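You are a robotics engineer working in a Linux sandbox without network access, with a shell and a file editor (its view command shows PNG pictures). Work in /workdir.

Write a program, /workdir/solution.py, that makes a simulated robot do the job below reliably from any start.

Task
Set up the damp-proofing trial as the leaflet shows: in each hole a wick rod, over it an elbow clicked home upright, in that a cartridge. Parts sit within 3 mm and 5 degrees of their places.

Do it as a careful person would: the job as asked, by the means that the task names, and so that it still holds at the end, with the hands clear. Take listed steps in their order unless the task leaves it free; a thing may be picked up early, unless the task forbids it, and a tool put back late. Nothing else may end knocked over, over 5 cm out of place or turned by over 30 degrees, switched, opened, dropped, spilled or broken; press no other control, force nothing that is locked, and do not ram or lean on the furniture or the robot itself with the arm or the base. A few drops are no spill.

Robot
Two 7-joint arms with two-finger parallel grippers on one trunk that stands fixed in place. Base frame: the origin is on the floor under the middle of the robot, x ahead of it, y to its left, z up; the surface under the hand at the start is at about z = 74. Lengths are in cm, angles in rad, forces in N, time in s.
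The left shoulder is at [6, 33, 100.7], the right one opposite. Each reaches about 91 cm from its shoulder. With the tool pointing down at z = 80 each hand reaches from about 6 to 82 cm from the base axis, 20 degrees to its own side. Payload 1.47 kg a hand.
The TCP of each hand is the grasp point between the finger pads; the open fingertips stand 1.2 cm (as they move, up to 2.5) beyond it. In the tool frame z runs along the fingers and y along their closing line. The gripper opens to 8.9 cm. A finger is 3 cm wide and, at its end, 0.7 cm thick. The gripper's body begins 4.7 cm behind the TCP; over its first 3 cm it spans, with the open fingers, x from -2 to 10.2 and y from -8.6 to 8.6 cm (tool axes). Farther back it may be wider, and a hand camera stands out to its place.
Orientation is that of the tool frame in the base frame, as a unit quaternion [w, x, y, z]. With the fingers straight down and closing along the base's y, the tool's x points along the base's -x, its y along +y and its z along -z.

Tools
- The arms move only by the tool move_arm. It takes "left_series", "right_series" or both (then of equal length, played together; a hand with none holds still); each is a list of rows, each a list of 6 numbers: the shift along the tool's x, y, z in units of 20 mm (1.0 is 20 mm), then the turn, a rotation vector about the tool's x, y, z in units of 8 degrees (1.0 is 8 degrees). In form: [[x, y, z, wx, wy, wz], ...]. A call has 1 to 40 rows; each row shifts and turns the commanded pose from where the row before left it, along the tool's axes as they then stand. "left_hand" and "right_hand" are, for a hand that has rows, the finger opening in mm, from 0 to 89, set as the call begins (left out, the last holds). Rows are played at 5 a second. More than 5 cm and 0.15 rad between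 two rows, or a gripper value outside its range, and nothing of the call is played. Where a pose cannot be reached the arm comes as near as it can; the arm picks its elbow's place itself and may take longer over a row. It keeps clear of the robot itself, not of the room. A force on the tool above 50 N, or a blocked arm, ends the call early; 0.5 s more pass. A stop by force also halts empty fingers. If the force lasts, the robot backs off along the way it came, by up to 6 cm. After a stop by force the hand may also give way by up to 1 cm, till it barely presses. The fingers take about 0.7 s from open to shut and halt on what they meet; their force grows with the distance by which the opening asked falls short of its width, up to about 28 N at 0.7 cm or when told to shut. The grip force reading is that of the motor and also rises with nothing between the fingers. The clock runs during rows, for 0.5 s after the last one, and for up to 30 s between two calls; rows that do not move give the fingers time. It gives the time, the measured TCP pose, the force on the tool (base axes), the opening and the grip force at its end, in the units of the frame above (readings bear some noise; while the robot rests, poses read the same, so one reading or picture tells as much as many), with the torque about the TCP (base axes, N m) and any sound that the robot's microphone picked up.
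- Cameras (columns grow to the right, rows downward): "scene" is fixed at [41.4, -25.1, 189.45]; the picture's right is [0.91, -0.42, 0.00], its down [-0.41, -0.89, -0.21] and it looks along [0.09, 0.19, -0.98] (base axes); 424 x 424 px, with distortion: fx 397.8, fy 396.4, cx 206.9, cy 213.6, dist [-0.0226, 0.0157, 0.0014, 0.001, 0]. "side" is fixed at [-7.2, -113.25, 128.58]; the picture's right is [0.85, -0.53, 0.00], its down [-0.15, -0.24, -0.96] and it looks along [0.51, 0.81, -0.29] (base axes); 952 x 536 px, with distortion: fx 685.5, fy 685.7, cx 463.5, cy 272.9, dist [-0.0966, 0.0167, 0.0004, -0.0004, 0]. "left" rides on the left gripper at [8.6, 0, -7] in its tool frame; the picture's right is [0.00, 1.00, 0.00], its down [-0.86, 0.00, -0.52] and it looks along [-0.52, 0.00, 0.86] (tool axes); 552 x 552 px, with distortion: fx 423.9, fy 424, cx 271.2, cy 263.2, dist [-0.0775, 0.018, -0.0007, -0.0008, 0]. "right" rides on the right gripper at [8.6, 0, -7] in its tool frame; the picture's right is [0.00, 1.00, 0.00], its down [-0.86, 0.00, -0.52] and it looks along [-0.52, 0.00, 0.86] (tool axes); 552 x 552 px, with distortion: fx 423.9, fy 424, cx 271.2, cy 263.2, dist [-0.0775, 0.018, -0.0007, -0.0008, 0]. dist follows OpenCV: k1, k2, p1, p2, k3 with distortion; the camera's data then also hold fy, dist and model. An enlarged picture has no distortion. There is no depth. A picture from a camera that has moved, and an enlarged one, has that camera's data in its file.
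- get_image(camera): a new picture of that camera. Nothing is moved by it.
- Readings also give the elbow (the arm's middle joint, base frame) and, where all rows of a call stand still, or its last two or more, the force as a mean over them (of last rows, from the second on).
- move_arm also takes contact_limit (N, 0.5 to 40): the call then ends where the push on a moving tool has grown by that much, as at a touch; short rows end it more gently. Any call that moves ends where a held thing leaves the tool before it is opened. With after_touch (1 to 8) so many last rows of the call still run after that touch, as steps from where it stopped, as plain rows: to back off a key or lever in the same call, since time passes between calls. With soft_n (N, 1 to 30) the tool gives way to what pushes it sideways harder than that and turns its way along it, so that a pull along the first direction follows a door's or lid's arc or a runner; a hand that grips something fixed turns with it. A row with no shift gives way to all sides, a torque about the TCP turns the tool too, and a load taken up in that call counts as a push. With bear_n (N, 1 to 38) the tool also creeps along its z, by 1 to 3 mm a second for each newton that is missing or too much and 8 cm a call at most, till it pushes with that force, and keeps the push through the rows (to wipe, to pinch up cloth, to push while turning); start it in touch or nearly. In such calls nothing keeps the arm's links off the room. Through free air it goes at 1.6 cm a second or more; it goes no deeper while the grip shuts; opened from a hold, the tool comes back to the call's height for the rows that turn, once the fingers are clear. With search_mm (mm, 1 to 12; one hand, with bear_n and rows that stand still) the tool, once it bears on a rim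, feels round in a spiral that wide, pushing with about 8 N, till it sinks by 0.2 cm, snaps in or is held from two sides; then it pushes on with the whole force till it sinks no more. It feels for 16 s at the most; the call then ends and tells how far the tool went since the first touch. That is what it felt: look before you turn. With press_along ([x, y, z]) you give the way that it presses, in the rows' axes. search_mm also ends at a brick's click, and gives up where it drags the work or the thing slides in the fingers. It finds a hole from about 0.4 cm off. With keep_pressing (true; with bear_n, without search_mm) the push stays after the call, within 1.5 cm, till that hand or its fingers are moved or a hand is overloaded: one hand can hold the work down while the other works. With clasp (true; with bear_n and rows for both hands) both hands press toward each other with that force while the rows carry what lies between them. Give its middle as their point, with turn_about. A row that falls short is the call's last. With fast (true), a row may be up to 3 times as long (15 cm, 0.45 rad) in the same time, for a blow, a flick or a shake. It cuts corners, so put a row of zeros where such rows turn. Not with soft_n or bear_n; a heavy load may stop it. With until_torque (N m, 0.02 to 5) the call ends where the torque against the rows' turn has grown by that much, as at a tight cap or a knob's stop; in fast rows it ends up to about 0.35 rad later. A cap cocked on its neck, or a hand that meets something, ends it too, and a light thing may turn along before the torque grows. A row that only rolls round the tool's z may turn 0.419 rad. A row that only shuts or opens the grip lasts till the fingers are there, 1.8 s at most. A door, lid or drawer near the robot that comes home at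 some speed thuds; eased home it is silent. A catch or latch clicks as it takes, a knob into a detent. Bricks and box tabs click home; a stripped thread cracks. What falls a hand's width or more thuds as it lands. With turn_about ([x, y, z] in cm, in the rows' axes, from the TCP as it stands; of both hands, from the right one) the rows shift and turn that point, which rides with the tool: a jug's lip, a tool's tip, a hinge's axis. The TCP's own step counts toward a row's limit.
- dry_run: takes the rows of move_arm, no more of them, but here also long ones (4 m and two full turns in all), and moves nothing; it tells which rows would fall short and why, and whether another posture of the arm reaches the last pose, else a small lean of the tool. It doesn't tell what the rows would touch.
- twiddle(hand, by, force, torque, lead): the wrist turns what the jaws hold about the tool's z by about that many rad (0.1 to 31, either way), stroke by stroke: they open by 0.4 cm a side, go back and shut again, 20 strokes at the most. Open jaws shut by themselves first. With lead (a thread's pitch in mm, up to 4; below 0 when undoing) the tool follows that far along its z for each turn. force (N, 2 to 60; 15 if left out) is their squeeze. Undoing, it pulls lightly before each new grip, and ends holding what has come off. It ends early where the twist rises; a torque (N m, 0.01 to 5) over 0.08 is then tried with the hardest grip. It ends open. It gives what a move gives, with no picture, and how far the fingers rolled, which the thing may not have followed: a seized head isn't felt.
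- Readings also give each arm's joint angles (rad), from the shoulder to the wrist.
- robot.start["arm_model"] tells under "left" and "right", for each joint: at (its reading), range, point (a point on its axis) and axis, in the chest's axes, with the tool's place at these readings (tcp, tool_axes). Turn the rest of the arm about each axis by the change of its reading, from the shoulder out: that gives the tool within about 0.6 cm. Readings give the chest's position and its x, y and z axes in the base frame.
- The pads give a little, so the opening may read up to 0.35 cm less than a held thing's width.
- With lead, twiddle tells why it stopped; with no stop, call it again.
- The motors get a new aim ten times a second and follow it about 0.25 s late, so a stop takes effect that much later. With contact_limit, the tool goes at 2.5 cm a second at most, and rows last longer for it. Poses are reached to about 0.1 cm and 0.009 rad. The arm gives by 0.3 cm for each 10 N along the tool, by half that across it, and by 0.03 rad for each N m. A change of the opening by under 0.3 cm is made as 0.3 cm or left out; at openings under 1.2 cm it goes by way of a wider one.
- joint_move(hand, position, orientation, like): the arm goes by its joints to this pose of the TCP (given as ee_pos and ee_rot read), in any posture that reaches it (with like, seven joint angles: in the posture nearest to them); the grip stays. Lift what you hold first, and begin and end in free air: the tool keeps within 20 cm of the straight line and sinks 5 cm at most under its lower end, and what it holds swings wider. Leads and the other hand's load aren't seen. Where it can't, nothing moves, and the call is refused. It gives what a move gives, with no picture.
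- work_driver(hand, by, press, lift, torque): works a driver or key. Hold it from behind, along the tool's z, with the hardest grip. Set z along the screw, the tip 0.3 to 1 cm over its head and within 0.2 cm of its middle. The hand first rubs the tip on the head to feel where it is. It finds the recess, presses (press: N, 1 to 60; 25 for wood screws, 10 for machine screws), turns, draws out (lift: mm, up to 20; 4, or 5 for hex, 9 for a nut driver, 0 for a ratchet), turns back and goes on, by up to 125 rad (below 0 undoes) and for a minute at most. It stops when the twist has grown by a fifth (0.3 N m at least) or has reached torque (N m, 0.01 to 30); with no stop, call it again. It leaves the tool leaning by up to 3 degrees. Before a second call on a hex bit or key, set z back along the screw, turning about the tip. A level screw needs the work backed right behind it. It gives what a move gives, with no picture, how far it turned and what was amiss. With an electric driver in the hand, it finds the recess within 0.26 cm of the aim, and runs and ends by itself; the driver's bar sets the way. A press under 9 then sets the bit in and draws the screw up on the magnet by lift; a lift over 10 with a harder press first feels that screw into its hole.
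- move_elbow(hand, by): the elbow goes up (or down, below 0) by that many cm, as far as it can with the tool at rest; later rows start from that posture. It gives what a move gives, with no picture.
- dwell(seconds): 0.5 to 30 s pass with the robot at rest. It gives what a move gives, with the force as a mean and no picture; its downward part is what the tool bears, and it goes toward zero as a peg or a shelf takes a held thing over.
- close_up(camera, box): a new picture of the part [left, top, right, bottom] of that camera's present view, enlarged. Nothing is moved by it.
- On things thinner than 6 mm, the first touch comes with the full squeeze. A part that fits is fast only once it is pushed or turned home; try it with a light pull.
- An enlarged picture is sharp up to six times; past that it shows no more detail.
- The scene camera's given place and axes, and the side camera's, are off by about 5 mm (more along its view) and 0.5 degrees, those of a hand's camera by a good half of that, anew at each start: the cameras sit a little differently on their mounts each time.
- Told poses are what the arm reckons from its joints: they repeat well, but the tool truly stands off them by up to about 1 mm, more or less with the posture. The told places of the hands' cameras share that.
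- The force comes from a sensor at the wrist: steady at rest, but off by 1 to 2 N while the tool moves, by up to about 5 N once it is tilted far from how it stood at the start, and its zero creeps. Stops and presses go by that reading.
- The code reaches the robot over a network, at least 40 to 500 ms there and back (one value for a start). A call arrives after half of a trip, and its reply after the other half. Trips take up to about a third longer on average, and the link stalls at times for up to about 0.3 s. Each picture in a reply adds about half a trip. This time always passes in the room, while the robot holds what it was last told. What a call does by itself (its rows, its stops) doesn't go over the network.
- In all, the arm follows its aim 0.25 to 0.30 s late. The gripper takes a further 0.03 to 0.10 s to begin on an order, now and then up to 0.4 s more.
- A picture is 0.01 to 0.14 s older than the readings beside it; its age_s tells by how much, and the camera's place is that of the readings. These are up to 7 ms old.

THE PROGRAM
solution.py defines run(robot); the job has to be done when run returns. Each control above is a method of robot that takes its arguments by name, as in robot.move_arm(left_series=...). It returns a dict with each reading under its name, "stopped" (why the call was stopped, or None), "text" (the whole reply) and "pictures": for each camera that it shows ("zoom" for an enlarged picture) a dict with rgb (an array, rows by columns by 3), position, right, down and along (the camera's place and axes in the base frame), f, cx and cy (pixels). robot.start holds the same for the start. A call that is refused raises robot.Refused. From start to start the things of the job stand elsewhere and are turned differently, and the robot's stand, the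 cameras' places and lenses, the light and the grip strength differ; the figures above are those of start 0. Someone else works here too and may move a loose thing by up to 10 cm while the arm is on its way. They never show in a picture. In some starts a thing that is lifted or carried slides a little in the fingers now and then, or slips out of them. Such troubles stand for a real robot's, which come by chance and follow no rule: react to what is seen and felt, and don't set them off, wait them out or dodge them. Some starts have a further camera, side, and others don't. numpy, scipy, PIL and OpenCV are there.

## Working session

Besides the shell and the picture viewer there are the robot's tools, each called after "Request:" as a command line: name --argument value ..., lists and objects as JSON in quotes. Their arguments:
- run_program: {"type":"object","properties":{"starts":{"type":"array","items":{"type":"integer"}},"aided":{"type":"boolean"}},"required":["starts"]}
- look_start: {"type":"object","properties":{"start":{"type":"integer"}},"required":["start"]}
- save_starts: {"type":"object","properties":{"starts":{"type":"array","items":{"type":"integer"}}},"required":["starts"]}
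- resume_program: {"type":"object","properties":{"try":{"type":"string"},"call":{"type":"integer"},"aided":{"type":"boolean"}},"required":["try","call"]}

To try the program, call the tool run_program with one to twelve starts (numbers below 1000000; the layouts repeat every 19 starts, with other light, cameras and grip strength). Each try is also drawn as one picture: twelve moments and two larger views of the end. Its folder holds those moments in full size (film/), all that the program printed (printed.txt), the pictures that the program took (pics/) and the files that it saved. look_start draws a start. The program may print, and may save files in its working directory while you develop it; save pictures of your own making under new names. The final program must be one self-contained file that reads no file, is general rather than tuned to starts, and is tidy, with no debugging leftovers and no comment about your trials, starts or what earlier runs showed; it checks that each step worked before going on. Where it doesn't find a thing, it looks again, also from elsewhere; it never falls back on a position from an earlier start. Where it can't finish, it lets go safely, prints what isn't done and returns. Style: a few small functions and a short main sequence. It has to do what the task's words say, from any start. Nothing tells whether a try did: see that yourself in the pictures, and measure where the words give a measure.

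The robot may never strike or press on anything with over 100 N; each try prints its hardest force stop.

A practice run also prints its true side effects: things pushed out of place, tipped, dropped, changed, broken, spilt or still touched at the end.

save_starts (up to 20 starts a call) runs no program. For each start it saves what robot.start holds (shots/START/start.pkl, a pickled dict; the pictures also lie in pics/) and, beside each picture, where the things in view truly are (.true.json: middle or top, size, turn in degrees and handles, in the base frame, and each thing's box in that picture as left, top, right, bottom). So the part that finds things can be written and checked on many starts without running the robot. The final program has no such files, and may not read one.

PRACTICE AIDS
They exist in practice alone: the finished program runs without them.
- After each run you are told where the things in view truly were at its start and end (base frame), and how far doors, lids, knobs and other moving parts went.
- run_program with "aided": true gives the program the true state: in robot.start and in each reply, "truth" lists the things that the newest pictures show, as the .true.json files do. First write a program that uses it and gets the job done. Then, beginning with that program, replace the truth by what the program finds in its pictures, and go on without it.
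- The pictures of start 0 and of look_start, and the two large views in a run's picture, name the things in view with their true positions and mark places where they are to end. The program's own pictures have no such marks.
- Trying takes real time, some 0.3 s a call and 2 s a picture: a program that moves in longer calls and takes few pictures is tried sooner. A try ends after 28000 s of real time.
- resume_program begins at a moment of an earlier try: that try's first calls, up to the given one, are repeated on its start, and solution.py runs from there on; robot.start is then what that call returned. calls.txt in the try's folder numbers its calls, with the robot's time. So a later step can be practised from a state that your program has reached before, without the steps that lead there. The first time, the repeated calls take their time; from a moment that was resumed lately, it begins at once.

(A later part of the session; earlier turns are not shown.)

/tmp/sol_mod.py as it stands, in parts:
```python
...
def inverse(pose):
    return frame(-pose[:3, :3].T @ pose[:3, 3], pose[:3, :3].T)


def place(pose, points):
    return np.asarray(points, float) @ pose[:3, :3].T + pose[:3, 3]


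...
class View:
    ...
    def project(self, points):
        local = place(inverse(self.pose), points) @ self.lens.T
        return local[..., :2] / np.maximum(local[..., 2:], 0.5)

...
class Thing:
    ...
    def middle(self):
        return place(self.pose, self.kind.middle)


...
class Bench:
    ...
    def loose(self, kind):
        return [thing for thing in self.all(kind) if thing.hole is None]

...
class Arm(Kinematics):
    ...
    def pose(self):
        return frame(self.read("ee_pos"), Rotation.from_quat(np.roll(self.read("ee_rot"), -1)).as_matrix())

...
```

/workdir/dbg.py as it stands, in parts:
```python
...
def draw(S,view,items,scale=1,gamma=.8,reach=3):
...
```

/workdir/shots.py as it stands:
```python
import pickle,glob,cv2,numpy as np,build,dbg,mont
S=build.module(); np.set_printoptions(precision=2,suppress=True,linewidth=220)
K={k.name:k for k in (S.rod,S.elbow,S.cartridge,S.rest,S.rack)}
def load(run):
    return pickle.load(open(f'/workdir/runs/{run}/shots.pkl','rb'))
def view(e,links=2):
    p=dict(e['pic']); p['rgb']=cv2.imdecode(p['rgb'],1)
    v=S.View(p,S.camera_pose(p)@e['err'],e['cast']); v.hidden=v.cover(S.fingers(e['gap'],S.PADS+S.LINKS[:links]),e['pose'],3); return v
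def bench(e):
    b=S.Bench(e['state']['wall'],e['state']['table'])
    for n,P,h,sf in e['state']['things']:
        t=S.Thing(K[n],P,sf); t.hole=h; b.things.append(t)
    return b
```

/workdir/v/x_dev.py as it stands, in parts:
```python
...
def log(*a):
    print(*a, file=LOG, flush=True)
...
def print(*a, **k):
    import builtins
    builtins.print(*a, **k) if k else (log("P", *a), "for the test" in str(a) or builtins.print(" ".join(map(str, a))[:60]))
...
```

Request:
run_program --starts '[0,1,3,6,7,8,13,17]' --aided true

```text
start 0: the program ran to its end; ended at 1296 s after 664 calls; force stops 0; side effects: none; picture: runs/021_start0/film.png
truly, at the start (base frame, cm): wick rod middle [41.5, 13.2, 76.0], turned -88.0 degrees; fluid cartridge middle [70.7, -39.0, 81.2], turned 169.0 degrees; wick rod middle [41.7, 8.7, 76.0], turned -88.0 degrees; fluid cartridge middle [54.7, -19.8, 81.2], turned -169.0 degrees; wick rod middle [41.8, 4.4, 76.0], turned -88.0 degrees; fluid cartridge middle [53.9, -1.0, 81.2], turned 83.0 degrees; wick rod middle [41.9, -0.1, 76.0], turned -88.0 degrees; fluid cartridge middle [48.8, -45.1, 81.2], turned 31.0 degrees; wick rod middle [42.0, -4.6, 76.0], turned -88.0 degrees; fluid cartridge middle [71.8, -30.5, 81.2], turned 113.0 degrees; feed elbow middle [49.7, 45.7, 76.5], turned -114.0 degrees; feed elbow middle [41.3, 24.6, 76.5], turned -83.0 degrees; feed elbow middle [41.2, 33.1, 76.5], turned -67.0 degrees; feed elbow middle [58.9, 40.8, 76.5], turned -81.0 degrees; feed elbow middle [55.1, 22.8, 76.5], turned -72.0 degrees; wick rest middle [41.8, 4.3, 74.9], turned -88.0 degrees
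truly, at the end (base frame, cm): wick rod middle [41.5, 13.6, 76.0], turned -88.0 degrees; fluid cartridge middle [70.7, -39.0, 81.2], turned 169.0 degrees; wick rod middle [46.5, 12.0, 75.8], turned 81.0 degrees; fluid cartridge middle [56.3, 13.0, 89.5], turned -154.0 degrees; wick rod middle [63.8, 23.0, 80.9], turned -90.0 degrees; fluid cartridge middle [56.4, 23.0, 89.5], turned 114.0 degrees; wick rod middle [63.8, 3.0, 80.9], turned -90.0 degrees; fluid cartridge middle [56.3, 3.0, 89.5], turned 76.0 degrees; wick rod middle [63.8, 13.0, 80.9], turned -90.0 degrees; fluid cartridge middle [71.8, -30.5, 81.2], turned 113.0 degrees; feed elbow middle [58.5, 3.0, 82.3], turned -90.0 degrees; feed elbow middle [69.3, 53.2, 76.5], turned -90.0 degrees; feed elbow middle [58.5, 23.0, 82.3], turned -90.0 degrees; feed elbow middle [58.5, 13.0, 82.3], turned -90.0 degrees; feed elbow middle [48.8, 40.8, 75.4], turned 35.0 degrees
SKIP wick rod 1 no wick rod can be taken
SKIP wick rod 0 no wick rod can be taken

start 1: the program ran to its end; ended at 2342 s after 1130 calls; force stops 0; side effects: feed cartridge4 was dropped, not set down; feed cartridge0 was dropped, not set down; picture: runs/021_start1/film.png
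truly, at the start (base frame, cm): wick rod middle [30.8, 29.1, 76.0], turned -74.0 degrees; fluid cartridge middle [27.3, -25.9, 81.2], turned 77.0 degrees; wick rod middle [32.1, 24.7, 76.0], turned -74.0 degrees; fluid cartridge middle [44.6, 1.1, 81.2], turned -161.0 degrees; wick rod middle [33.3, 20.5, 76.0], turned -74.0 degrees; fluid cartridge middle [44.8, -22.1, 81.6], turned -89.0 degrees; wick rod middle [34.5, 16.2, 76.0], turned -74.0 degrees; fluid cartridge middle [41.4, -30.4, 81.2], turned 124.0 degrees; wick rod middle [35.7, 11.9, 76.0], turned -74.0 degrees; fluid cartridge middle [44.8, -11.1, 81.2], turned -66.0 degrees; feed elbow middle [34.4, 58.0, 76.5], turned -63.0 degrees; feed elbow middle [30.9, 46.2, 76.5], turned -95.0 degrees; feed elbow middle [38.8, 36.8, 76.5], turned -105.0 degrees; feed elbow middle [44.8, 51.2, 76.5], turned -86.0 degrees; feed elbow middle [40.4, 45.6, 76.5], turned -97.0 degrees; wick rest middle [33.3, 20.5, 74.9], turned -74.0 degrees
truly, at the end (base frame, cm): wick rod middle [53.8, 13.0, 80.9], turned -90.0 degrees; fluid cartridge middle [46.3, 33.0, 89.5], turned 155.0 degrees; wick rod middle [32.0, 25.1, 76.0], turned -74.0 degrees; fluid cartridge middle [69.1, -21.0, 81.2], turned 169.0 degrees; wick rod middle [34.6, 23.9, 76.0], turned 107.0 degrees; fluid cartridge middle [46.4, 23.0, 89.5], turned -44.0 degrees; wick rod middle [53.8, 33.0, 80.9], turned -90.0 degrees; fluid cartridge middle [46.3, 13.1, 89.5], turned 169.0 degrees; wick rod middle [53.8, 23.0, 80.9], turned -90.0 degrees; fluid cartridge middle [53.3, -35.0, 81.2], turned -91.0 degrees; feed elbow middle [48.5, 33.0, 82.3], turned -90.0 degrees; feed elbow middle [48.5, 13.0, 82.3], turned -90.0 degrees; feed elbow middle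 [48.5, 23.0, 82.3], turned -90.0 degrees; feed elbow middle [44.5, 30.9, 75.4], turned -66.0 degrees; feed elbow middle [40.4, 45.6, 76.5], turned -97.0 degrees
SKIP wick rod 1 no wick rod can be taken
SKIP wick rod 0 no wick rod can be taken

start 3: the program ran to its end; ended at 4053 s after 2212 calls; force stops 0; side effects: none; picture: runs/021_start3/film.png
truly, at the start (base frame, cm): wick rod middle [45.6, 12.4, 76.0], turned -92.0 degrees; fluid cartridge middle [55.8, 6.8, 81.2], turned 33.0 degrees; wick rod middle [45.4, 7.9, 76.0], turned -92.0 degrees; fluid cartridge middle [46.2, -14.4, 81.2], turned 8.0 degrees; wick rod middle [45.2, 3.5, 76.0], turned -92.0 degrees; fluid cartridge middle [53.5, -11.4, 81.2], turned -6.0 degrees; wick rod middle [45.1, -1.0, 76.0], turned -92.0 degrees; fluid cartridge middle [44.6, -31.9, 81.2], turned 90.0 degrees; wick rod middle [44.9, -5.5, 76.0], turned -92.0 degrees; fluid cartridge middle [65.7, -17.4, 81.2], turned 33.0 degrees; feed elbow middle [50.8, 58.6, 76.5], turned -60.0 degrees; feed elbow middle [40.5, 49.4, 76.5], turned -116.0 degrees; feed elbow middle [40.8, 36.3, 76.5], turned -103.0 degrees; feed elbow middle [64.6, 54.5, 76.5], turned -77.0 degrees; feed elbow middle [60.1, 44.4, 76.5], turned -76.0 degrees; cartridge block middle [54.0, -23.0, 75.4], turned -90.0 degrees
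truly, at the end (base frame, cm): wick rod middle [63.8, 3.0, 80.9], turned -90.0 degrees; fluid cartridge middle [56.3, 13.0, 89.5], turned 35.0 degrees; wick rod middle [63.8, 23.0, 80.9], turned -90.0 degrees; fluid cartridge middle [55.3, -35.0, 81.2], turned -22.0 degrees; wick rod middle [58.4, -7.1, 80.3], turned 99.0 degrees; fluid cartridge middle [60.9, -17.4, 76.6], turned 38.0 degrees; wick rod middle [63.8, 33.0, 80.9], turned -90.0 degrees; fluid cartridge middle [56.3, 3.0, 89.4], turned 109.0 degrees; wick rod middle [63.8, 13.0, 80.9], turned -90.0 degrees; fluid cartridge middle [73.6, -17.5, 76.1], turned 74.0 degrees; feed elbow middle [58.5, 23.0, 82.3], turned -90.0 degrees; feed elbow middle [58.5, 33.0, 82.3], turned -90.0 degrees; feed elbow middle [58.5, 3.0, 82.3], turned -90.0 degrees; feed elbow middle [58.5, 13.0, 82.3], turned -90.0 degrees; feed elbow middle [60.1, 44.4, 76.5], turned -76.0 degrees
Setback: no room at the wick rod
Setback: the wick rod has left the fingers
Setback: the cartridge is not where it was
Setback: stopped in row 5 (left hand): the held thing left t
Setback: a part has gone from its place
Setback: a part has gone from its place
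Setback: a part has gone from its place
Setback: a part has gone from its place
Setback: a part has gone from its place
Setback: a part has gone from its place
Setback: a part has gone from its place
Setback: a part has gone from its place
Setback: a part has gone from its place
SKIP wick rod 0 too many setbacks
Setback: stopped in row 21 (left hand): the held thing left 
Setback: the cartridge is not where it was
Setback: the cartridge is not where it was
Setback: the cartridge is not where it was
Setback: the cartridge is not where it was
Setback: the cartridge is not where it was
Setback: the cartridge is not where it was
Setback: the cartridge is not where it was
Setback: the cartridge is not where it was
Setback: the cartridge is not where it was
Setback: the cartridge is not where it was
Setback: the cartridge is not where it was
Setback: the cartridge is not where it was
Setback: the cartridge is not where it was
Setback: the cartridge is not where it was
Setback: the cartridge is not where it was
Setback: the cartridge is not where it was
SKIP cartridge 4 too many setbacks
Setback: the cartridge is not where it was
Setback: the cartridge is not where it was
Setback: the cartridge is not where it was
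Setback: the cartridge is not where it was
Setback: the cartridge is not where it was
Setback: the cartridge is not where it was
Setback: the cartridge is not where it was
Setback: the cartridge is not where it was
Setback: the cartridge is not where it was
Setback: the cartridge is not where it was
Setback: the cartridge is not where it was
Setback: the cartridge is not where it was
Setback: the cartridge is not where it was
Setback: the cartridge is not where it was
Setback: the cartridge is not where it was
Setback: the cartridge is not where it was
SKIP cartridge 3 too many setbacks

start 6: the program ran to its end; ended at 1176 s after 726 calls; force stops 0; side effects: none; picture: runs/021_start6/film.png
truly, at the start (base frame, cm): wick rod middle [39.9, 21.8, 76.0], turned -122.0 degrees; fluid cartridge middle [26.2, -35.0, 81.2], turned -172.0 degrees; wick rod middle [37.6, 18.0, 76.0], turned -122.0 degrees; fluid cartridge middle [66.9, -20.2, 81.2], turned 36.0 degrees; wick rod middle [35.3, 14.3, 76.0], turned -122.0 degrees; fluid cartridge middle [68.5, -34.8, 81.2], turned 27.0 degrees; wick rod middle [32.9, 10.5, 76.0], turned -122.0 degrees; fluid cartridge middle [55.2, -26.9, 81.2], turned 23.0 degrees; wick rod middle [30.5, 6.7, 76.0], turned -122.0 degrees; fluid cartridge middle [42.3, -18.1, 81.2], turned 153.0 degrees; feed elbow middle [43.9, 45.8, 76.5], turned -82.0 degrees; feed elbow middle [30.0, 36.4, 76.5], turned -93.0 degrees; feed elbow middle [29.8, 30.2, 76.5], turned -80.0 degrees; feed elbow middle [51.5, 40.3, 76.5], turned -96.0 degrees; feed elbow middle [40.7, 35.0, 76.5], turned -102.0 degrees; wick rest middle [35.2, 14.2, 74.9], turned -122.0 degrees
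truly, at the end (base frame, cm): wick rod middle [53.8, -7.0, 80.9], turned -90.0 degrees; fluid cartridge middle [46.3, 3.0, 89.9], turned -127.0 degrees; wick rod middle [53.8, -17.0, 80.9], turned -90.0 degrees; fluid cartridge middle [66.8, 7.2, 76.1], turned 156.0 degrees; wick rod middle [53.8, 13.0, 80.9], turned -90.0 degrees; fluid cartridge middle [46.3, 23.1, 89.5], turned 87.0 degrees; wick rod middle [53.8, 3.0, 80.9], turned -90.0 degrees; fluid cartridge middle [46.3, 13.0, 89.5], turned 68.0 degrees; wick rod middle [53.8, 23.0, 80.9], turned -90.0 degrees; fluid cartridge middle [42.8, -47.0, 81.2], turned 115.0 degrees; feed elbow middle [29.0, 29.8, 75.4], turned 170.0 degrees; feed elbow middle [48.5, 3.0, 82.3], turned -90.0 degrees; feed elbow middle [48.5, 23.0, 82.3], turned -90.0 degrees; feed elbow middle [48.5, 13.0, 82.3], turned -90.0 degrees; feed elbow middle [43.7, 37.5, 75.4], turned -174.0 degrees; cartridge block middle [44.3, -33.8, 75.4], turned -90.0 degrees
Setback: no room at the wick rod
Setback: it found no way there; nothing moved
Setback: no clear way
Setback: it found no way there; nothing moved
Setback: no clear way
Setback: it found no way there; nothing moved
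Setback: no clear way
Setback: it found no way there; nothing moved
Setback: no clear way
Setback: it found no way there; nothing moved
Setback: no clear way
Setback: it found no way there; nothing moved
Setback: no clear way
Setback: it found no way there; nothing moved
Setback: no clear way
Setback: it found no way there; nothing moved
SKIP elbow 1 too many setbacks
Setback: no clear way
Setback: it found no way there; nothing moved
Setback: no clear way
Setback: it found no way there; nothing moved
Setback: no clear way
Setback: it found no way there; nothing moved
Setback: no clear way
Setback: it found no way there; nothing moved
Setback: no clear way
Setback: it found no way there; nothing moved
Setback: no clear way
Setback: it found no way there; nothing moved
Setback: no clear way
Setback: it found no way there; nothing moved
Setback: no clear way
Setback: it found no way there; nothing moved
SKIP elbow 0 too many setbacks

start 7: the program ran to its end; ended at 1546 s after 863 calls; force stops 0; side effects: none; picture: runs/021_start7/film.png
truly, at the start (base frame, cm): wick rod middle [35.8, 13.7, 76.0], turned -72.0 degrees; fluid cartridge middle [29.0, -31.3, 81.2], turned 14.0 degrees; wick rod middle [37.2, 9.4, 76.0], turned -72.0 degrees; fluid cartridge middle [66.4, -5.4, 81.2], turned -33.0 degrees; wick rod middle [38.6, 5.3, 76.0], turned -72.0 degrees; fluid cartridge middle [32.1, -16.7, 81.2], turned -84.0 degrees; wick rod middle [39.9, 1.0, 76.0], turned -72.0 degrees; fluid cartridge middle [78.7, -28.2, 81.2], turned 1.0 degrees; wick rod middle [41.3, -3.3, 76.0], turned -72.0 degrees; fluid cartridge middle [39.6, -19.7, 81.2], turned -178.0 degrees; feed elbow middle [30.5, 44.6, 76.5], turned -116.0 degrees; feed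 elbow middle [42.5, 27.5, 76.5], turned -87.0 degrees; feed elbow middle [32.2, 35.4, 76.5], turned -113.0 degrees; feed elbow middle [55.8, 35.7, 76.5], turned -94.0 degrees; feed elbow middle [46.6, 36.3, 76.5], turned -83.0 degrees; wick rest middle [38.6, 5.2, 74.9], turned -72.0 degrees
truly, at the end (base frame, cm): wick rod middle [53.8, -7.0, 80.9], turned -90.0 degrees; fluid cartridge middle [46.4, 13.0, 89.5], turned 59.0 degrees; wick rod middle [53.8, -17.0, 80.9], turned -90.0 degrees; fluid cartridge middle [46.2, 23.1, 89.5], turned -1.0 degrees; wick rod middle [53.8, 23.0, 80.9], turned -90.0 degrees; fluid cartridge middle [46.2, 3.0, 89.5], turned -61.0 degrees; wick rod middle [53.8, 13.0, 80.9], turned -90.0 degrees; fluid cartridge middle [78.7, -28.2, 81.2], turned 1.0 degrees; wick rod middle [53.8, 3.0, 80.9], turned -90.0 degrees; fluid cartridge middle [46.3, -7.0, 89.4], turned -155.0 degrees; feed elbow middle [48.5, 23.0, 82.3], turned -90.0 degrees; feed elbow middle [35.8, 43.5, 75.4], turned 17.0 degrees; feed elbow middle [48.5, 13.0, 82.3], turned -90.0 degrees; feed elbow middle [48.5, -7.0, 82.3], turned -90.0 degrees; feed elbow middle [48.5, 3.0, 82.3], turned -90.0 degrees
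Setback: the elbow has slid too far in the fingers
Setback: no clear way
Setback: no clear way
Setback: no clear way
Setback: no clear way
Setback: no clear way
Setback: no clear way
Setback: no clear way
Setback: no clear way
Setback: no clear way
Setback: no clear way
Setback: no clear way
Setback: no clear way
Setback: no clear way
Setback: no clear way
Setback: no clear way
Setback: no clear way
SKIP elbow 0 too many setbacks

start 8: the program ran to its end; ended at 1383 s after 866 calls; force stops 0; side effects: none; picture: runs/021_start8/film.png
truly, at the start (base frame, cm): wick rod middle [35.9, 6.6, 76.0], turned -82.0 degrees; fluid cartridge middle [65.8, -49.3, 81.2], turned -50.0 degrees; wick rod middle [36.5, 2.2, 76.0], turned -82.0 degrees; fluid cartridge middle [72.6, -30.4, 81.2], turned 55.0 degrees; wick rod middle [37.1, -2.2, 76.0], turned -82.0 degrees; fluid cartridge middle [48.7, -7.2, 81.2], turned -47.0 degrees; wick rod middle [37.8, -6.6, 76.0], turned -82.0 degrees; fluid cartridge middle [46.8, -50.3, 81.2], turned -140.0 degrees; wick rod middle [38.5, -11.1, 76.0], turned -82.0 degrees; fluid cartridge middle [35.3, -47.7, 81.2], turned -11.0 degrees; feed elbow middle [46.1, 40.0, 76.5], turned -63.0 degrees; feed elbow middle [35.6, 30.4, 76.5], turned -104.0 degrees; feed elbow middle [39.9, 17.4, 76.5], turned -114.0 degrees; feed elbow middle [50.0, 33.0, 76.5], turned -89.0 degrees; feed elbow middle [49.2, 19.1, 76.5], turned -79.0 degrees; wick rest middle [37.2, -2.2, 74.9], turned -82.0 degrees
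truly, at the end (base frame, cm): wick rod middle [58.8, -12.0, 80.9], turned 90.0 degrees; fluid cartridge middle [51.3, -22.0, 89.5], turned -145.0 degrees; wick rod middle [58.8, -22.0, 80.9], turned -90.0 degrees; fluid cartridge middle [51.2, 17.9, 89.5], turned 102.0 degrees; wick rod middle [58.8, 18.0, 80.9], turned -90.0 degrees; fluid cartridge middle [51.4, 8.0, 89.5], turned -33.0 degrees; wick rod middle [58.8, 8.0, 80.9], turned -90.0 degrees; fluid cartridge middle [51.3, -12.1, 89.4], turned -95.0 degrees; wick rod middle [58.8, -2.0, 80.9], turned -90.0 degrees; fluid cartridge middle [51.4, -2.1, 89.5], turned 42.0 degrees; feed elbow middle [53.5, -2.0, 82.3], turned -90.0 degrees; feed elbow middle [53.5, -22.0, 82.3], turned -90.0 degrees; feed elbow middle [53.5, 8.0, 82.3], turned -90.0 degrees; feed elbow middle [53.5, -12.0, 82.3], turned -90.0 degrees; feed elbow middle [53.5, 18.0, 82.3], turned -90.0 degrees
Setback: the elbow has slid too far in the fingers
Setback: the elbow has slid too far in the fingers
Setback: stopped in row 5 (right hand): the held thing left

start 13: the program crashed; ended at 881 s after 496 calls; force stops 0; side effects: none; picture: runs/021_start13/film.png
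truly, at the start (base frame, cm): wick rod middle [29.6, 9.6, 76.0], turned -90.0 degrees; fluid cartridge middle [43.6, -4.4, 81.2], turned 113.0 degrees; wick rod middle [29.6, 5.1, 76.0], turned -90.0 degrees; fluid cartridge middle [37.8, -32.8, 81.2], turned -166.0 degrees; wick rod middle [29.6, 0.7, 76.0], turned -90.0 degrees; fluid cartridge middle [62.6, -31.1, 81.2], turned 53.0 degrees; wick rod middle [29.6, -3.8, 76.0], turned -90.0 degrees; fluid cartridge middle [62.3, -17.6, 81.2], turned -89.0 degrees; wick rod middle [29.6, -8.3, 76.0], turned -90.0 degrees; fluid cartridge middle [39.7, 9.0, 81.2], turned 72.0 degrees; feed elbow middle [38.0, 58.7, 76.5], turned -82.0 degrees; feed elbow middle [27.7, 46.3, 76.5], turned -66.0 degrees; feed elbow middle [38.7, 27.7, 76.5], turned -55.0 degrees; feed elbow middle [29.8, 36.1, 76.5], turned -113.0 degrees; feed elbow middle [49.4, 46.0, 76.5], turned -92.0 degrees; wick rest middle [29.6, 0.7, 74.9], turned -90.0 degrees
truly, at the end (base frame, cm): wick rod middle [29.4, 19.9, 74.6], turned -90.0 degrees; fluid cartridge middle [50.3, -35.1, 81.3], turned 68.0 degrees; wick rod middle [48.8, 33.0, 80.9], turned -90.0 degrees; fluid cartridge middle [37.8, -32.8, 81.2], turned -166.0 degrees; wick rod middle [48.8, 3.0, 80.9], turned -90.0 degrees; fluid cartridge middle [69.8, -40.5, 76.1], turned 38.0 degrees; wick rod middle [48.7, 23.0, 80.9], turned -90.0 degrees; fluid cartridge middle [63.8, -29.8, 76.1], turned -51.0 degrees; wick rod middle [48.8, 13.0, 80.9], turned -90.0 degrees; fluid cartridge middle [63.7, 55.3, 81.2], turned 132.0 degrees; feed elbow middle [38.0, 58.7, 76.5], turned -82.0 degrees; feed elbow middle [27.7, 46.3, 76.5], turned -66.0 degrees; feed elbow middle [53.4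, 63.2, 76.5], turned -89.0 degrees; feed elbow middle [38.4, 32.1, 76.5], turned -63.0 degrees; feed elbow middle [49.4, 46.0, 76.5], turned -92.0 degrees; wick rest middle [29.6, 0.8, 74.9], turned -90.0 degrees
SKIP wick rod 0 no wick rod can be taken
Traceback (most recent call last):
  File "solution.py", line 1489, in fill
    home = deliver(move)
  File "solution.py", line 1581, in g
    r = f(*a, **k)
  File "solution.py", line 1371, in deliver
    carry(move)
    ~~~~~^^^^^^
  File "solution.py", line 1630, in carry
    return _carry(move)
  File "solution.py", line 1581, in g
    r = f(*a, **k)
  File "solution.py", line 1304, in carry
    return insist(arm.follow(way))
  File "solution.py", line 767, in insist
    raise Setback(trouble)
<run_path>.Setback: dropped for the test

During handling of the above exception, another exception occurred:

Traceback (most recent call last):
  File "solution.py", line 1616, in run
    _run(Spy(robot))
    ~~~~^^^^^^^^^^^^
  File "solution.py", line 1517, in run
    fill(bench, arms, *steps[0])
    ~~~~^^^^^^^^^^^^^^^^^^^^^^^^
  File "solution.py", line 1649, in fill
    _fill(bench, arms, kind, hole)
    ~~~~~^^^^^^^^^^^^^^^^^^^^^^^^^
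  File "solution.py", line 1496, in fill
    recover(move, arms)
    ~~~~~~~^^^^^^^^^^^^
  File "solution.py", line 1470, in recover
    take_stock(bench, arms, move.arm.pose[:3, 3])
    ~~~~~~~~~~^^^^^^^^^^^^^^^^^^^^^^^^^^^^^^^^^^^
  File "solution.py", line 1581, in g
    r = f(*a, **k)
  File "solution.py", line 1221, in take_stock
    study(bench, arms)
    ~~~~~^^^^^^^^^^^^^
  File "solution.py", line 1209, in study
    bench.locate(look_at(bench, arms, point, 3), kind, point)
    ~~~~~~~~~~~~^^^^^^^^^^^^^^^^^^^^^^^^^^^^^^^^^^^^^^^^^^^^^
  File "solution.py", line 1606, in locate
    n = len(self.things); _locate(self, views, kind, near, itself)
                          ~~~~~~~^^^^^^^^^^^^^^^^^^^^^^^^^^^^^^^^^
  File "solution.py", line 591, in locate
    guesses = carve_poses(views, [self.unexplained(view, kind, itself)[0] for view in views], kind, near)
  File "solution.py", line 646, in carve_poses
    votes = sum(view.read(evidence, view.project(cells)) for view, evidence in zip(views, evidences)).reshape(count)
            ^^^^^^^^^^^^^^^^^^^^^^^^^^^^^^^^^^^^^^^^^^^^^^^^^^^^^^^^^^^^^^^^^^^^^^^^^^^^^^^^^^^^^^^^^^^^^^^^^
AttributeError: 'int' object has no attribute 'reshape'

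start 17: the program ran to its end; ended at 1924 s after 1020 calls; force stops 0; side effects: none; picture: runs/021_start17/film.png
truly, at the start (base frame, cm): wick rod middle [46.7, 21.5, 76.0], turned -109.0 degrees; fluid cartridge middle [58.2, -37.0, 81.2], turned 31.0 degrees; wick rod middle [45.2, 17.2, 76.0], turned -109.0 degrees; fluid cartridge middle [45.9, -40.4, 81.2], turned -29.0 degrees; wick rod middle [43.8, 13.1, 76.0], turned -109.0 degrees; fluid cartridge middle [55.6, -4.8, 81.2], turned 103.0 degrees; wick rod middle [42.4, 8.8, 76.0], turned -109.0 degrees; fluid cartridge middle [51.8, -15.9, 81.2], turned -48.0 degrees; wick rod middle [40.9, 4.5, 76.0], turned -109.0 degrees; fluid cartridge middle [74.4, -31.7, 81.2], turned -13.0 degrees; feed elbow middle [53.9, 56.6, 76.5], turned -84.0 degrees; feed elbow middle [41.8, 46.1, 76.5], turned -103.0 degrees; feed elbow middle [41.2, 34.4, 76.5], turned -78.0 degrees; feed elbow middle [57.8, 46.9, 76.5], turned -60.0 degrees; feed elbow middle [54.2, 38.6, 76.5], turned -110.0 degrees; wick rest middle [43.8, 13.0, 74.9], turned -109.0 degrees
truly, at the end (base frame, cm): wick rod middle [63.8, -2.0, 80.9], turned -90.0 degrees; fluid cartridge middle [56.3, -2.0, 89.5], turned 61.0 degrees; wick rod middle [60.4, 8.0, 79.7], turned -150.0 degrees; fluid cartridge middle [56.3, -12.0, 89.5], turned 1.0 degrees; wick rod middle [63.8, 18.0, 80.9], turned -90.0 degrees; fluid cartridge middle [70.8, -44.2, 81.2], turned 61.0 degrees; wick rod middle [63.7, -12.0, 80.9], turned -90.0 degrees; fluid cartridge middle [56.2, 18.0, 89.5], turned -21.0 degrees; wick rod middle [63.8, 28.0, 80.9], turned -90.0 degrees; fluid cartridge middle [56.3, 28.0, 89.5], turned 56.0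 degrees; feed elbow middle [58.5, 18.0, 82.3], turned -90.0 degrees; feed elbow middle [58.5, 28.0, 82.3], turned -90.0 degrees; feed elbow middle [52.4, 38.4, 75.4], turned -92.0 degrees; feed elbow middle [58.5, -12.0, 82.3], turned -90.0 degrees; feed elbow middle [58.5, -2.0, 82.3], turned -90.0 degrees
Setback: stopped in row 10 (right hand): the held thing left
Setback: the wick rod has fallen out
Setback: the elbow is not where it was
SKIP wick rod 2 no wick rod can be taken
Setback: a part has gone from its place
Setback: a part has gone from its place
Setback: a part has gone from its place
Setback: a part has gone from its place
Setback: a part has gone from its place
Setback: the elbow has slid too far in the fingers
Setback: the elbow is not where it was
```

```bash
cd /workdir; cat > sm.sh <<'E'
#!/bin/bash
# sm.sh run from count : compact summary
grep -v "^  #" runs/$1/log.txt | grep -v -E "^! (deliver|carry|feed|set_down)|^> (press|regrip|wall|inspect)" | sed -E "s/ real [0-9]+//; s/ +/ /g; s/\[ /[/g; s/ \]/]/g; s/\('wick rod', (.)\), \('elbow', (.)\), \('cartridge', (.)\)/\1\2\3/; s/ ft \[.*//; s/> grip shift/> gs/" | awk '!/^> pick/ || P' P=${4:-0} | grep -n "" | sed -n "$2,$(($2+$3))p" | cut -c1-${W:-200}
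E
chmod +x sm.sh; ./sm.sh 021_start0 7 24; echo; ./sm.sh 021_start1 18 22
```

```text
7:== t171 left wick rod at [41.33 4.28 76.] -> 4 grip 0 [1.6 4. -0.] [-0.5 4. 0.] open 3.2 3.2
8:> gs [0.02 -0.03 -0.05] turn [0.01 0.2 -0.11] est-true [0.03 -0. 0.05] axis [1. 0.01 -0.] true [53.0, 23.1, 81.0] yaw -90.0 tilt 90
9:== t221 left wick rod at [41.88 8.75 76.] -> 3 grip 0 [1.9 4. -0.] [-0.5 4. 0.] open 3.2 3.2
10:> DROP at [45.11 10.64 82.52]
11:P Setback: dropped for the test
12:> locate wick rod 3 shot 21 known propped True est-true [-0.01 -0.18 0.19] axis [-0.97 -0.06 0.21] true [46.5, 11.9, 75.8] yaw 81.0 tilt 77
13:> stock [555]
14:== t273 left wick rod at [41.9 0.02 76.] -> 3 grip 0 [1.7 4. 0.] [-0.5 4. 0.] open 3.2 3.2
15:> DROP at [46.38 6.59 82.55]
16:P Setback: dropped for the test
17:> locate wick rod 3 shot 27 known propped True est-true [-0.08 -0.13 0.34] axis [0.98 0.02 -0.19] true [47.6, 6.6, 75.6] yaw -87.0 tilt 79
18:> stock [555]
19:== t323 left wick rod at [42.26 -4.59 76.] -> 3 grip 0 [1.7 4. -0.] [-0.5 4. 0.] open 3.2 3.2
20:> gs [-0.01 -0.01 -0.05] turn [-0.01 0.07 -0.17] est-true [0.01 0.01 0.04] axis [1. 0. -0.] true [53.0, 13.1, 81.0] yaw -90.0 tilt 90
21:== t368 left wick rod at [47.24 6.46 75.94] -> 2 grip 11 [1.6 1. 0.9] [-0.5 12. 0.] open 3.2 3.2
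22:> gs [0.07 0.04 0.12] turn [-0.05 0.44 -0.18] est-true [-0.32 -0. 0.24] axis [1. 0.01 -0.01] true [53.3, 3.2, 80.6] yaw -90.0 tilt 90
23:== t407 left elbow at [41.33 24.7 76.55] -> [67.04 53.12 75.17] grip 5 [126.6 0. 0.] [119.5 0. -0.] open 4.7 4.7
24:> gs [0.03 0.06 0.04] turn [0.01 0.47 -0.16] est-true [-0.07 -0.08 -0.12] axis [1. -0. 0.01] true [69.3, 53.1, 79.0] yaw -90.0 tilt 90
25:== t444 left elbow at [55.16 22.88 76.55] -> [39.1 59.37 75.17] grip 12 [-11.6 0. -0.] [-30.5 -0. 0.] open 4.7 4.7
26:> DROP at [44.4 34.26 84.22]
27:P Setback: dropped for the test
28:> locate elbow 3 shot 42 known propped True est-true [-0.11 0.09 0.22] axis [-0.57 0.82 0.01] true [48.8, 40.8, 75.4] yaw 35.0 tilt 90
29:> stock [555]
30:> stock [555]
31:> stock [555]

18:> DROP at [33.89 22.36 82.51]
19:P Setback: dropped for the test
20:> locate wick rod 3 shot 72 known propped False est-true [0.02 0.01 0.01] axis [0.96 0.29 0.] true [34.6, 23.8, 76.0] yaw 107.0 tilt 90
21:> stock [546]
22:== t755 left wick rod at [34.51 16.25 76.] -> 4 grip 0 [16. 4. -0.] [0.2 4. 0.] open 3.2 3.2
23:> gs [0.03 -0.03 0.03] turn [0. 0.15 -0.17] est-true [0.04 0.01 0.02] axis [1. 0.01 -0.] true [43.0, 33.0, 80.9] yaw -90.0 tilt 90
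24:== t796 left wick rod at [35.72 11.94 75.99] -> 3 grip 0 [15.9 4. 0.] [0.2 4. 0.] open 3.2 3.2
25:> DROP at [36.03 14.01 82.51]
26:P Setback: dropped for the test
27:> locate wick rod 3 shot 95 known propped False est-true [-0.1 0.09 0.01] axis [0.97 0.23 0.] true [37.1, 14.2, 76.0] yaw -77.0 tilt 90
28:> stock [546]
29:== t957 left wick rod at [36.86 14.27 76.01] -> 3 grip 0 [13.1 4. 0.] [0.2 4. 0.] open 3.2 3.2
30:> gs [-0.01 -0.02 -0.] turn [0. 0.18 -0.13] est-true [-0. -0.01 -0.02] axis [1. 0.01 -0.01] true [43.0, 23.0, 81.0] yaw -90.0 tilt 90
31:== t998 left wick rod at [30.84 29.07 76.] -> 2 grip 0 [16.1 4. 0.] [0.2 4. 0.] open 3.2 3.2
32:> gs [-0.05 -0.01 -0.01] turn [-0. 0.28 -0.13] est-true [0. -0.06 -0.03] axis [1. 0.01 -0.01] true [43.1, 13.0, 81.0] yaw -90.0 tilt 90
33:== t1042 left elbow at [38.82 36.84 76.55] -> [58.6 47. 75.17] grip 15 [74.4 -45. 0.] [90.2 -45. 0.] open 4.7 4.7
34:> gs [0.04 0.03 -0.01] turn [-0.05 0.17 0.06] est-true [0. 0.12 -0.16] axis [1. 0. 0.] true [60.9, 46.9, 79.1] yaw -90.0 tilt 90
35:> stock [546]
36:> stock [546]
37:P SKIP wick rod 1 no wick rod can be taken
38:> skip at shot 146
39:> stock [546]
40:> stock [546]
```

```bash
cd /workdir && ./sm.sh 021_start1 1 17; cat > t33.py <<'E'
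from shots import *
import sys
# t33.py run shot:x,y,z ... -> crops with the known things drawn
def tile(e,p=None,R=13,size=380):
    v=view(e); b=bench(e)
    im=dbg.draw(S,v,[(t.kind.shape,t.pose) for t in b.things if S.place(S.inverse(v.pose),t.middle())[2]>5],2)
    if p is None: return cv2.resize(im,(size,size),interpolation=cv2.INTER_AREA)
    px=v.project(np.array(p,float))*2; r=2*R*424/np.linalg.norm(v.pose[:3,3]-p); k=size/2/r
    return cv2.warpAffine(im,np.float32([[k,0,size/2-k*px[0]],[0,k,size/2-k*px[1]]]),(size,size),flags=cv2.INTER_AREA)
if __name__=='__main__':
    ims=[]; sh=None
    for a in sys.argv[1:]:
        if 'start' in a: sh=load(a); p=None
        elif ',' in a: p=np.array(eval(a),float)
        else: ims.append(tile(sh[int(a)],p))
    n=4; ims+=[ims[0]*0]*(-len(ims)%n)
    cv2.imwrite('v/o.png',np.vstack([np.hstack(ims[i:i+n]) for i in range(0,len(ims),n)]))
E
python3 t33.py 021_start0 45,12,76 18 19 20 26 021_start1 34,24,76 69 70 71 -1
```

```text
1:survey wall [50.98 12.98 74.] 0.16545827585695147 [546, ('wick rest', 1), ('rack', 1)]
2:> stock [546]
3:== t177 right cartridge at [44.72 -11. 81.23] -> [53.12 -35.02 74.] grip 0 [165. 0. 0.] [135.2 0. 0.] open 6.2 6.2
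4:> DROP at [45.79 -13.66 105.47]
5:P Setback: dropped for the test
6:> locate cartridge 3 shot 20 known propped True est-true [0.16 0.08 0.16] axis [-0. -0. 1.] true [45.8, -13.6, 81.2] yaw -63.0 tilt 0
7:> stock [546]
8:== t329 right cartridge at [45.96 -13.46 81.23] -> [53.12 -35.02 74.] grip 0 [81.4 0.1 0.] [60.2 0. 0.] open 5.2 6.2
9:> DROP at [45.91 -13.59 98.32]
10:P Setback: dropped for the test
11:> locate cartridge 3 shot 40 known propped False est-true [0.09 -0.02 0.06] axis [-0. -0. 1.] true [45.9, -13.6, 81.2] yaw -62.0 tilt 0
12:> stock [546]
13:== t482 right cartridge at [46.01 -13.5 81.23] -> [53.12 -35.02 74.] grip 0 [-150.8 -0. -0.] [-179.8 0. -0.] open 6.2 6.2
14:> gs [-0.06 -0. 0.05] turn [0.06 -0.77 -0.] est-true [0.11 0.01 0.06] axis [0.02 -0. 1.] true [53.0, -35.0, 83.7] yaw -91.0 tilt 0
15:== t516 right cartridge at [44.66 1.28 81.24] -> [69.08 -20.97 74.] grip 0 [-105. -0. -0.] [-134.8 0. -0.] open 6.2 6.2
16:> gs [0.05 -0.03 -0.03] turn [0.09 -0.3 -0.01] est-true [0.02 0.11 -0.06] axis [0.01 0. 1.] true [69.0, -21.0, 83.8] yaw 169.0 tilt 0
17:== t588 left wick rod at [33.11 20.6 76.] -> 4 grip 0 [15.9 4. -0.] [0.2 4. 0.] open 3.2 3.2
18:> DROP at [33.89 22.36 82.51]
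```

View /workdir/v/o.png

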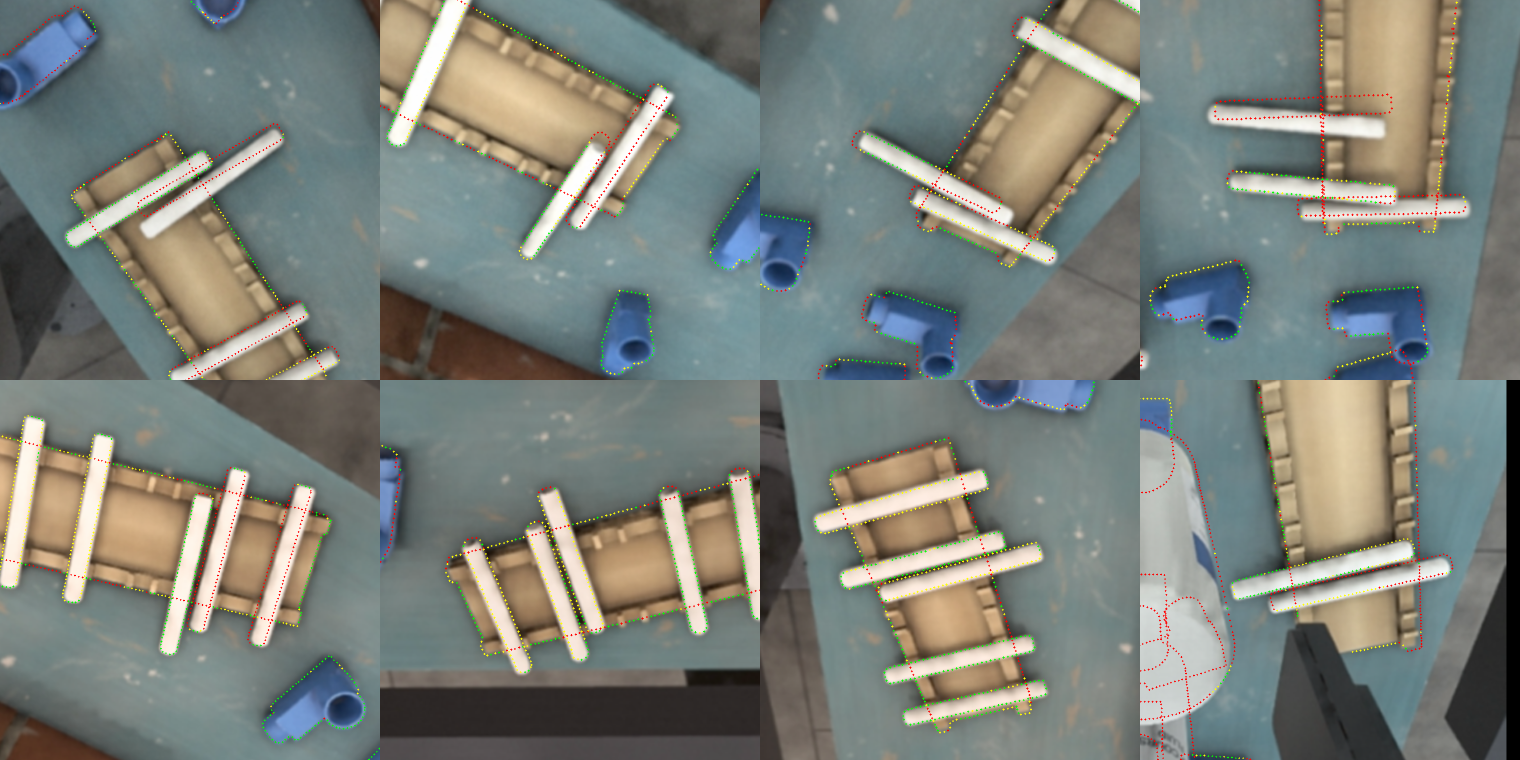

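```bash
cd /workdir && cat > t34.py <<'E'
from shots import *
import sys
sh=load(sys.argv[1]); k=K[sys.argv[2]]
for i in map(int,sys.argv[3:]):
    e=sh[i]; b=bench(e); print('shot',i,e['why'],e['arm'],e['pose'][:3,3])
    for t in b.loose(k): print('  ',t.middle(),t.pose[:3,0],t.pose[:3,2],round(t.seen_from,1))
E
python3 t34.py 021_start1 cartridge 0 12 100;python3 t34.py 021_start1 elbow 0 12 100 | cut -c1-60; python3 t33.py 021_start1 0 1 2 3 4 5 6 7
```

```text
shot 0 look_at right [ 65.37  -5.75 102.62]
   [36.32 46.21 76.1 ] [-0.  0. -1.] [ 0.99 -0.12 -0.  ] 542.9
   [44.72  1.06 81.24] [ 1. -0.  0.] [-0.  0.  1.] 48.3
   [ 41.59 -30.52  81.24] [1. 0. 0.] [-0.  0.  1.] 45.0
   [ 27.42 -25.9   81.23] [ 1. -0.  0.] [-0.  0.  1.] 40.5
   [ 44.99 -22.19  81.59] [ 1. -0. -0.] [0. 0. 1.] 43.5
   [ 44.96 -11.11  81.24] [1. 0. 0.] [-0.  0.  1.] 42.9
shot 12 look_at right [ 82.91 -31.93 102.65]
   [36.32 46.21 76.1 ] [-0.  0. -1.] [ 0.99 -0.12 -0.  ] 542.9
   [44.53  1.07 81.23] [ 1. -0. -0.] [0. 0. 1.] 38.4
   [ 41.4  -30.26  81.23] [1. 0. 0.] [-0.  0.  1.] 36.3
   [ 27.18 -25.81  81.23] [1. 0. 0.] [-0.  0.  1.] 33.8
   [ 44.72 -22.    81.58] [ 1. -0. -0.] [0. 0. 1.] 31.5
   [ 44.72 -11.    81.23] [ 1.  0. -0.] [ 0. -0.  1.] 32.2
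shot 100 look_at left [ 46.1  -13.72 102.63]
   [36.32 46.21 76.1 ] [-0.  0. -1.] [ 0.99 -0.12 -0.  ] 542.9
   [ 41.23 -30.34  81.23] [1. 0. 0.] [-0. -0.  1.] 31.9
   [ 27.14 -25.81  81.23] [1. 0. 0.] [-0. -0.  1.] 33.8
   [ 44.74 -22.    81.58] [ 1.  0. -0.] [ 0. -0.  1.] 31.6
   [ 53.48 -34.93  81.23] [-1. -0. -0.] [-0. -0.  1.] 34.4
   [ 69.23 -20.96  81.23] [-0.71 -0.71 -0.  ] [-0. -0.  1.] 33.1
shot 0 look_at right [ 65.37  -5.75 102.62]
   [38.85 36.74 76.55] [ 0.96 -0.27 -0.  ] [ 0. -0.  1.] 48.
   [44.86 51.15 76.55] [ 1.    0.07 -0.  ] [0. 0. 1.] 42.0
   [34.47 58.08 76.55] [ 0.89  0.46 -0.  ] [0. 0. 1.] 45.6
   [30.95 46.21 76.55] [ 1.   -0.09  0.  ] [-0.  0.  1.] 43.
shot 12 look_at right [ 82.91 -31.93 102.65]
   [38.72 36.8  76.55] [ 0.96 -0.27 -0.  ] [ 0. -0.  1.] 38.
   [44.71 51.19 76.55] [ 1.    0.07 -0.  ] [ 0. -0.  1.] 40.
   [34.41 57.91 76.55] [ 0.89  0.45 -0.  ] [0. 0. 1.] 38.1
   [30.95 46.21 76.55] [ 1.   -0.09  0.  ] [-0.  0.  1.] 43.
shot 100 look_at left [ 46.1  -13.72 102.63]
   [38.7  36.81 76.55] [ 0.96 -0.27 -0.  ] [ 0. -0.  1.] 38.
   [44.72 51.21 76.55] [ 1.    0.07 -0.  ] [ 0. -0.  1.] 40.
   [34.42 57.9  76.55] [ 0.89  0.45 -0.  ] [0. 0. 1.] 38.1
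   [30.71 46.23 76.55] [ 1.   -0.09 -0.  ] [ 0. -0.  1.] 49.
```

View /workdir/v/o.png

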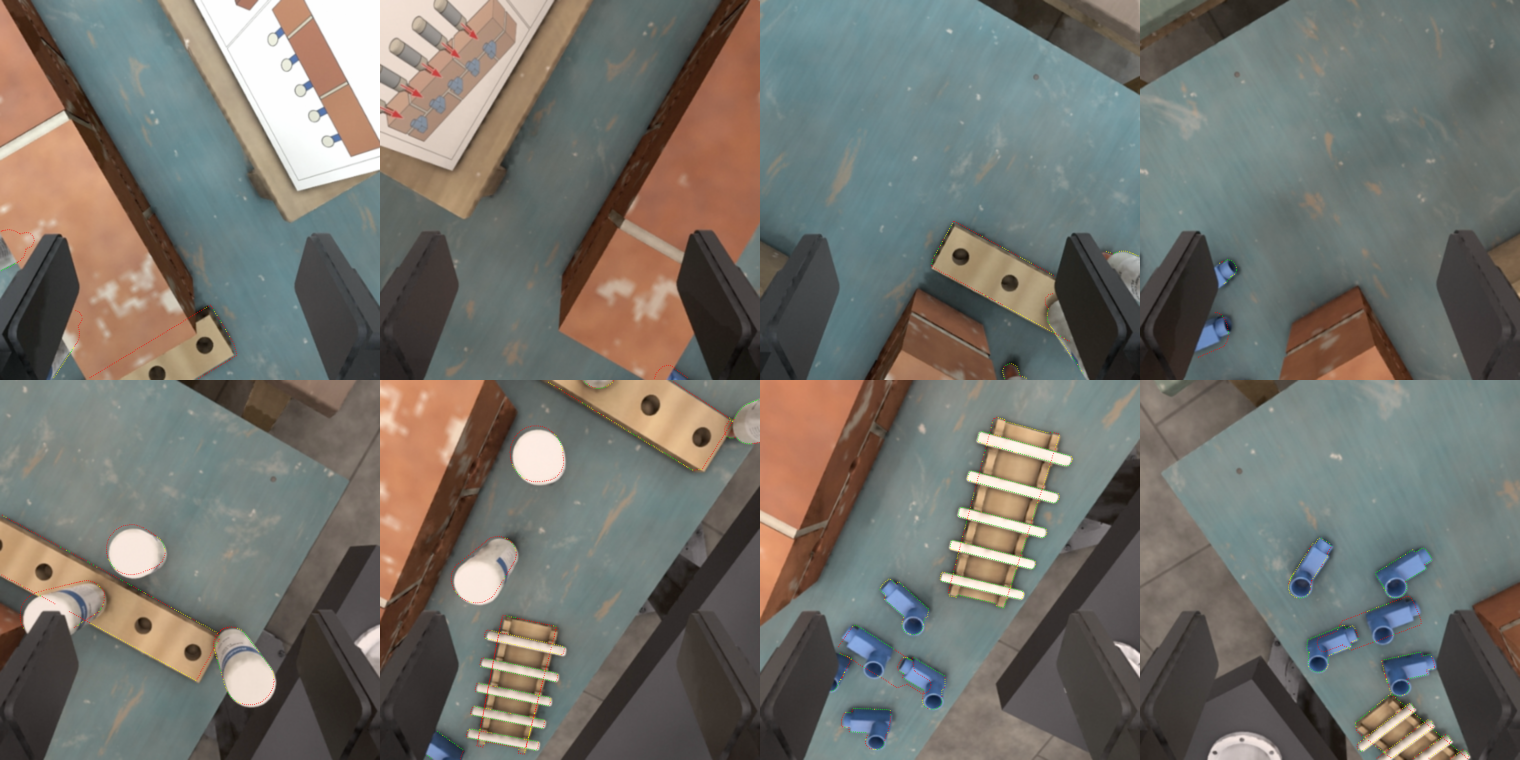

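```bash
cd /workdir && for r in 7 8 17; do echo "-- $r"; W=190 ./sm.sh 021_start$r 1 400 | grep -B2 -A3 "elbow has slid too far" | grep -v "^--" | grep -v stock; done; echo; W=190 ./sm.sh 021_start7 1 400 | grep -B6 -m1 "no clear way";  W=190 ./sm.sh 021_start6 1 400 | grep -B4 -A4 -m1 "found no way"
```

```text
-- 7
54:== t885 left elbow at [32.31 35.41 76.55] -> 3 grip 0 [-22.9 4. -0.] [-0.1 4. 0.] open 4.35 4.35
55:> gs [0.14 -0.01 0.24] turn [0.1 -4.28 -0.19] SLID est-true [-0.03 -0.04 -0.04] axis [1. 0.01 0.07] true [42.2, 13.1, 82.1] yaw -90.0 tilt 94
56:P Setback: the elbow has slid too far in the fingers
57:> set_down
58:> gs [0.18 0.01 0.19] turn [0.12 -4.44 -0.18] est-true [-0.03 -0.06 0.03] axis [1. -0. 0.] true [36.9, 27.1, 79.0] yaw -90.0 tilt 89
-- 8
34:== t542 left elbow at [47.64 23.88 76.55] -> 4 grip 0 [0.1 4. 0.] [0.1 4. 0.] open 4.35 4.35
35:> gs [0.07 0. -0.07] turn [-0.01 -0.44 0.03] est-true [0.05 0. -0.02] axis [1. -0.01 0.01] true [47.2, 17.9, 82.3] yaw -90.0 tilt 90
36:P Setback: the elbow has slid too far in the fingers
37:> set_down
38:> gs [0.13 -0.01 -0.08] turn [0.08 -0.6 -0.08] est-true [0.07 0.02 0.01] axis [1. 0. 0.] true [47.5, 23.9, 79.0] yaw -90.0 tilt 89
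40:== t578 left elbow at [47.64 23.88 76.55] -> 4 grip 0 [0.1 4. 0.] [0.1 4. 0.] open 4.35 4.35
41:> gs [0.17 0.03 0.17] turn [0.59 -3.64 -0.] SLID est-true [-0.02 -0.03 -0.01] axis [1. -0. 0.06] true [47.2, 18.0, 82.0] yaw -90.0 tilt 93
42:P Setback: the elbow has slid too far in the fingers
43:> set_down
44:> DROP at [47.93 23.87 83.08]
45:> locate elbow 3 shot 59 known propped False est-true [-0.12 -0.13 -0.13] axis [0.45 -0.89 0.] true [48.5, 25.9, 75.4] yaw -151.0 tilt 90
-- 17
107:== t1487 left elbow at [52.76 3.78 76.55] -> 1 grip 0 [0.2 4. 0.] [0.2 4. 0.] open 4.35 4.35
108:> gs [0.13 0.03 0.1] turn [0.51 -3.83 -0.1] SLID est-true [0.02 -0.01 0.08] axis [1. -0. 0.06] true [52.1, -2.0, 82.1] yaw -90.0 tilt 93
109:P Setback: the elbow has slid too far in the fingers
110:> set_down
111:> gs [0.12 0.04 0.13] turn [0.53 -3.93 -0.11] est-true [-0.03 -0.01 0.09] axis [1. 0.01 0.] true [48.8, -6.2, 78.9] yaw -90.0 tilt 90

66:> push True
67:== t1089 left elbow at [55.85 35.77 76.55] -> [34.64 29.07 75.17] grip 15 [86.4 -45. -0.] [89.9 -45. 0.] open 4.7 4.7
68:> gs [-0.01 -0.07 -0.04] turn [0.01 0.36 0.01] est-true [0.09 0.12 0.03] axis [1. -0. 0.] true [36.9, 28.9, 78.9] yaw -90.0 tilt 90
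69:== t1123 left elbow at [36.92 29.07 76.55] -> 1 grip 0 [-0.1 4. 0.] [-0.1 4. 0.] open 4.35 4.35
70:> gs [0.1 0. 0.02] turn [-0.09 -0.44 0.01] est-true [-0.03 0.05 -0.] axis [1. 0. 0.01] true [42.2, -7.0, 82.3] yaw -90.0 tilt 90
71:== t1168 left elbow at [35.7 43.56 75.29] -> [34.64 27.07 75.17] grip 16 [-162.7 -42. 0.] [89.9 45. 0.] open 4.7 4.7
72:! take: no clear way
54:P Setback: dropped for the test
55:> locate elbow 3 shot 71 known propped False est-true [0.07 0.06 -0.12] axis [-0.17 -0.99 -0.] true [29.0, 29.8, 75.4] yaw 170.0 tilt 90
56:> stock [555]
57:== t822 right elbow at [29.02 29.88 75.28] -> [36.62 -5.03 75.17] grip 14 [170.4 -42. -0.] [-90.2 45. -0.] open 4.7 4.7
58:! take: it found no way there; nothing moved
59:P Setback: it found no way there; nothing moved
60:> stock [555]
61:== t822 left elbow at [43.71 37.46 75.29] -> [36.62 -5.03 75.17] grip 14 [-173.9 -42. -0.] [-90.2 45. -0.] open 4.7 4.7
62:! take: no clear way
```

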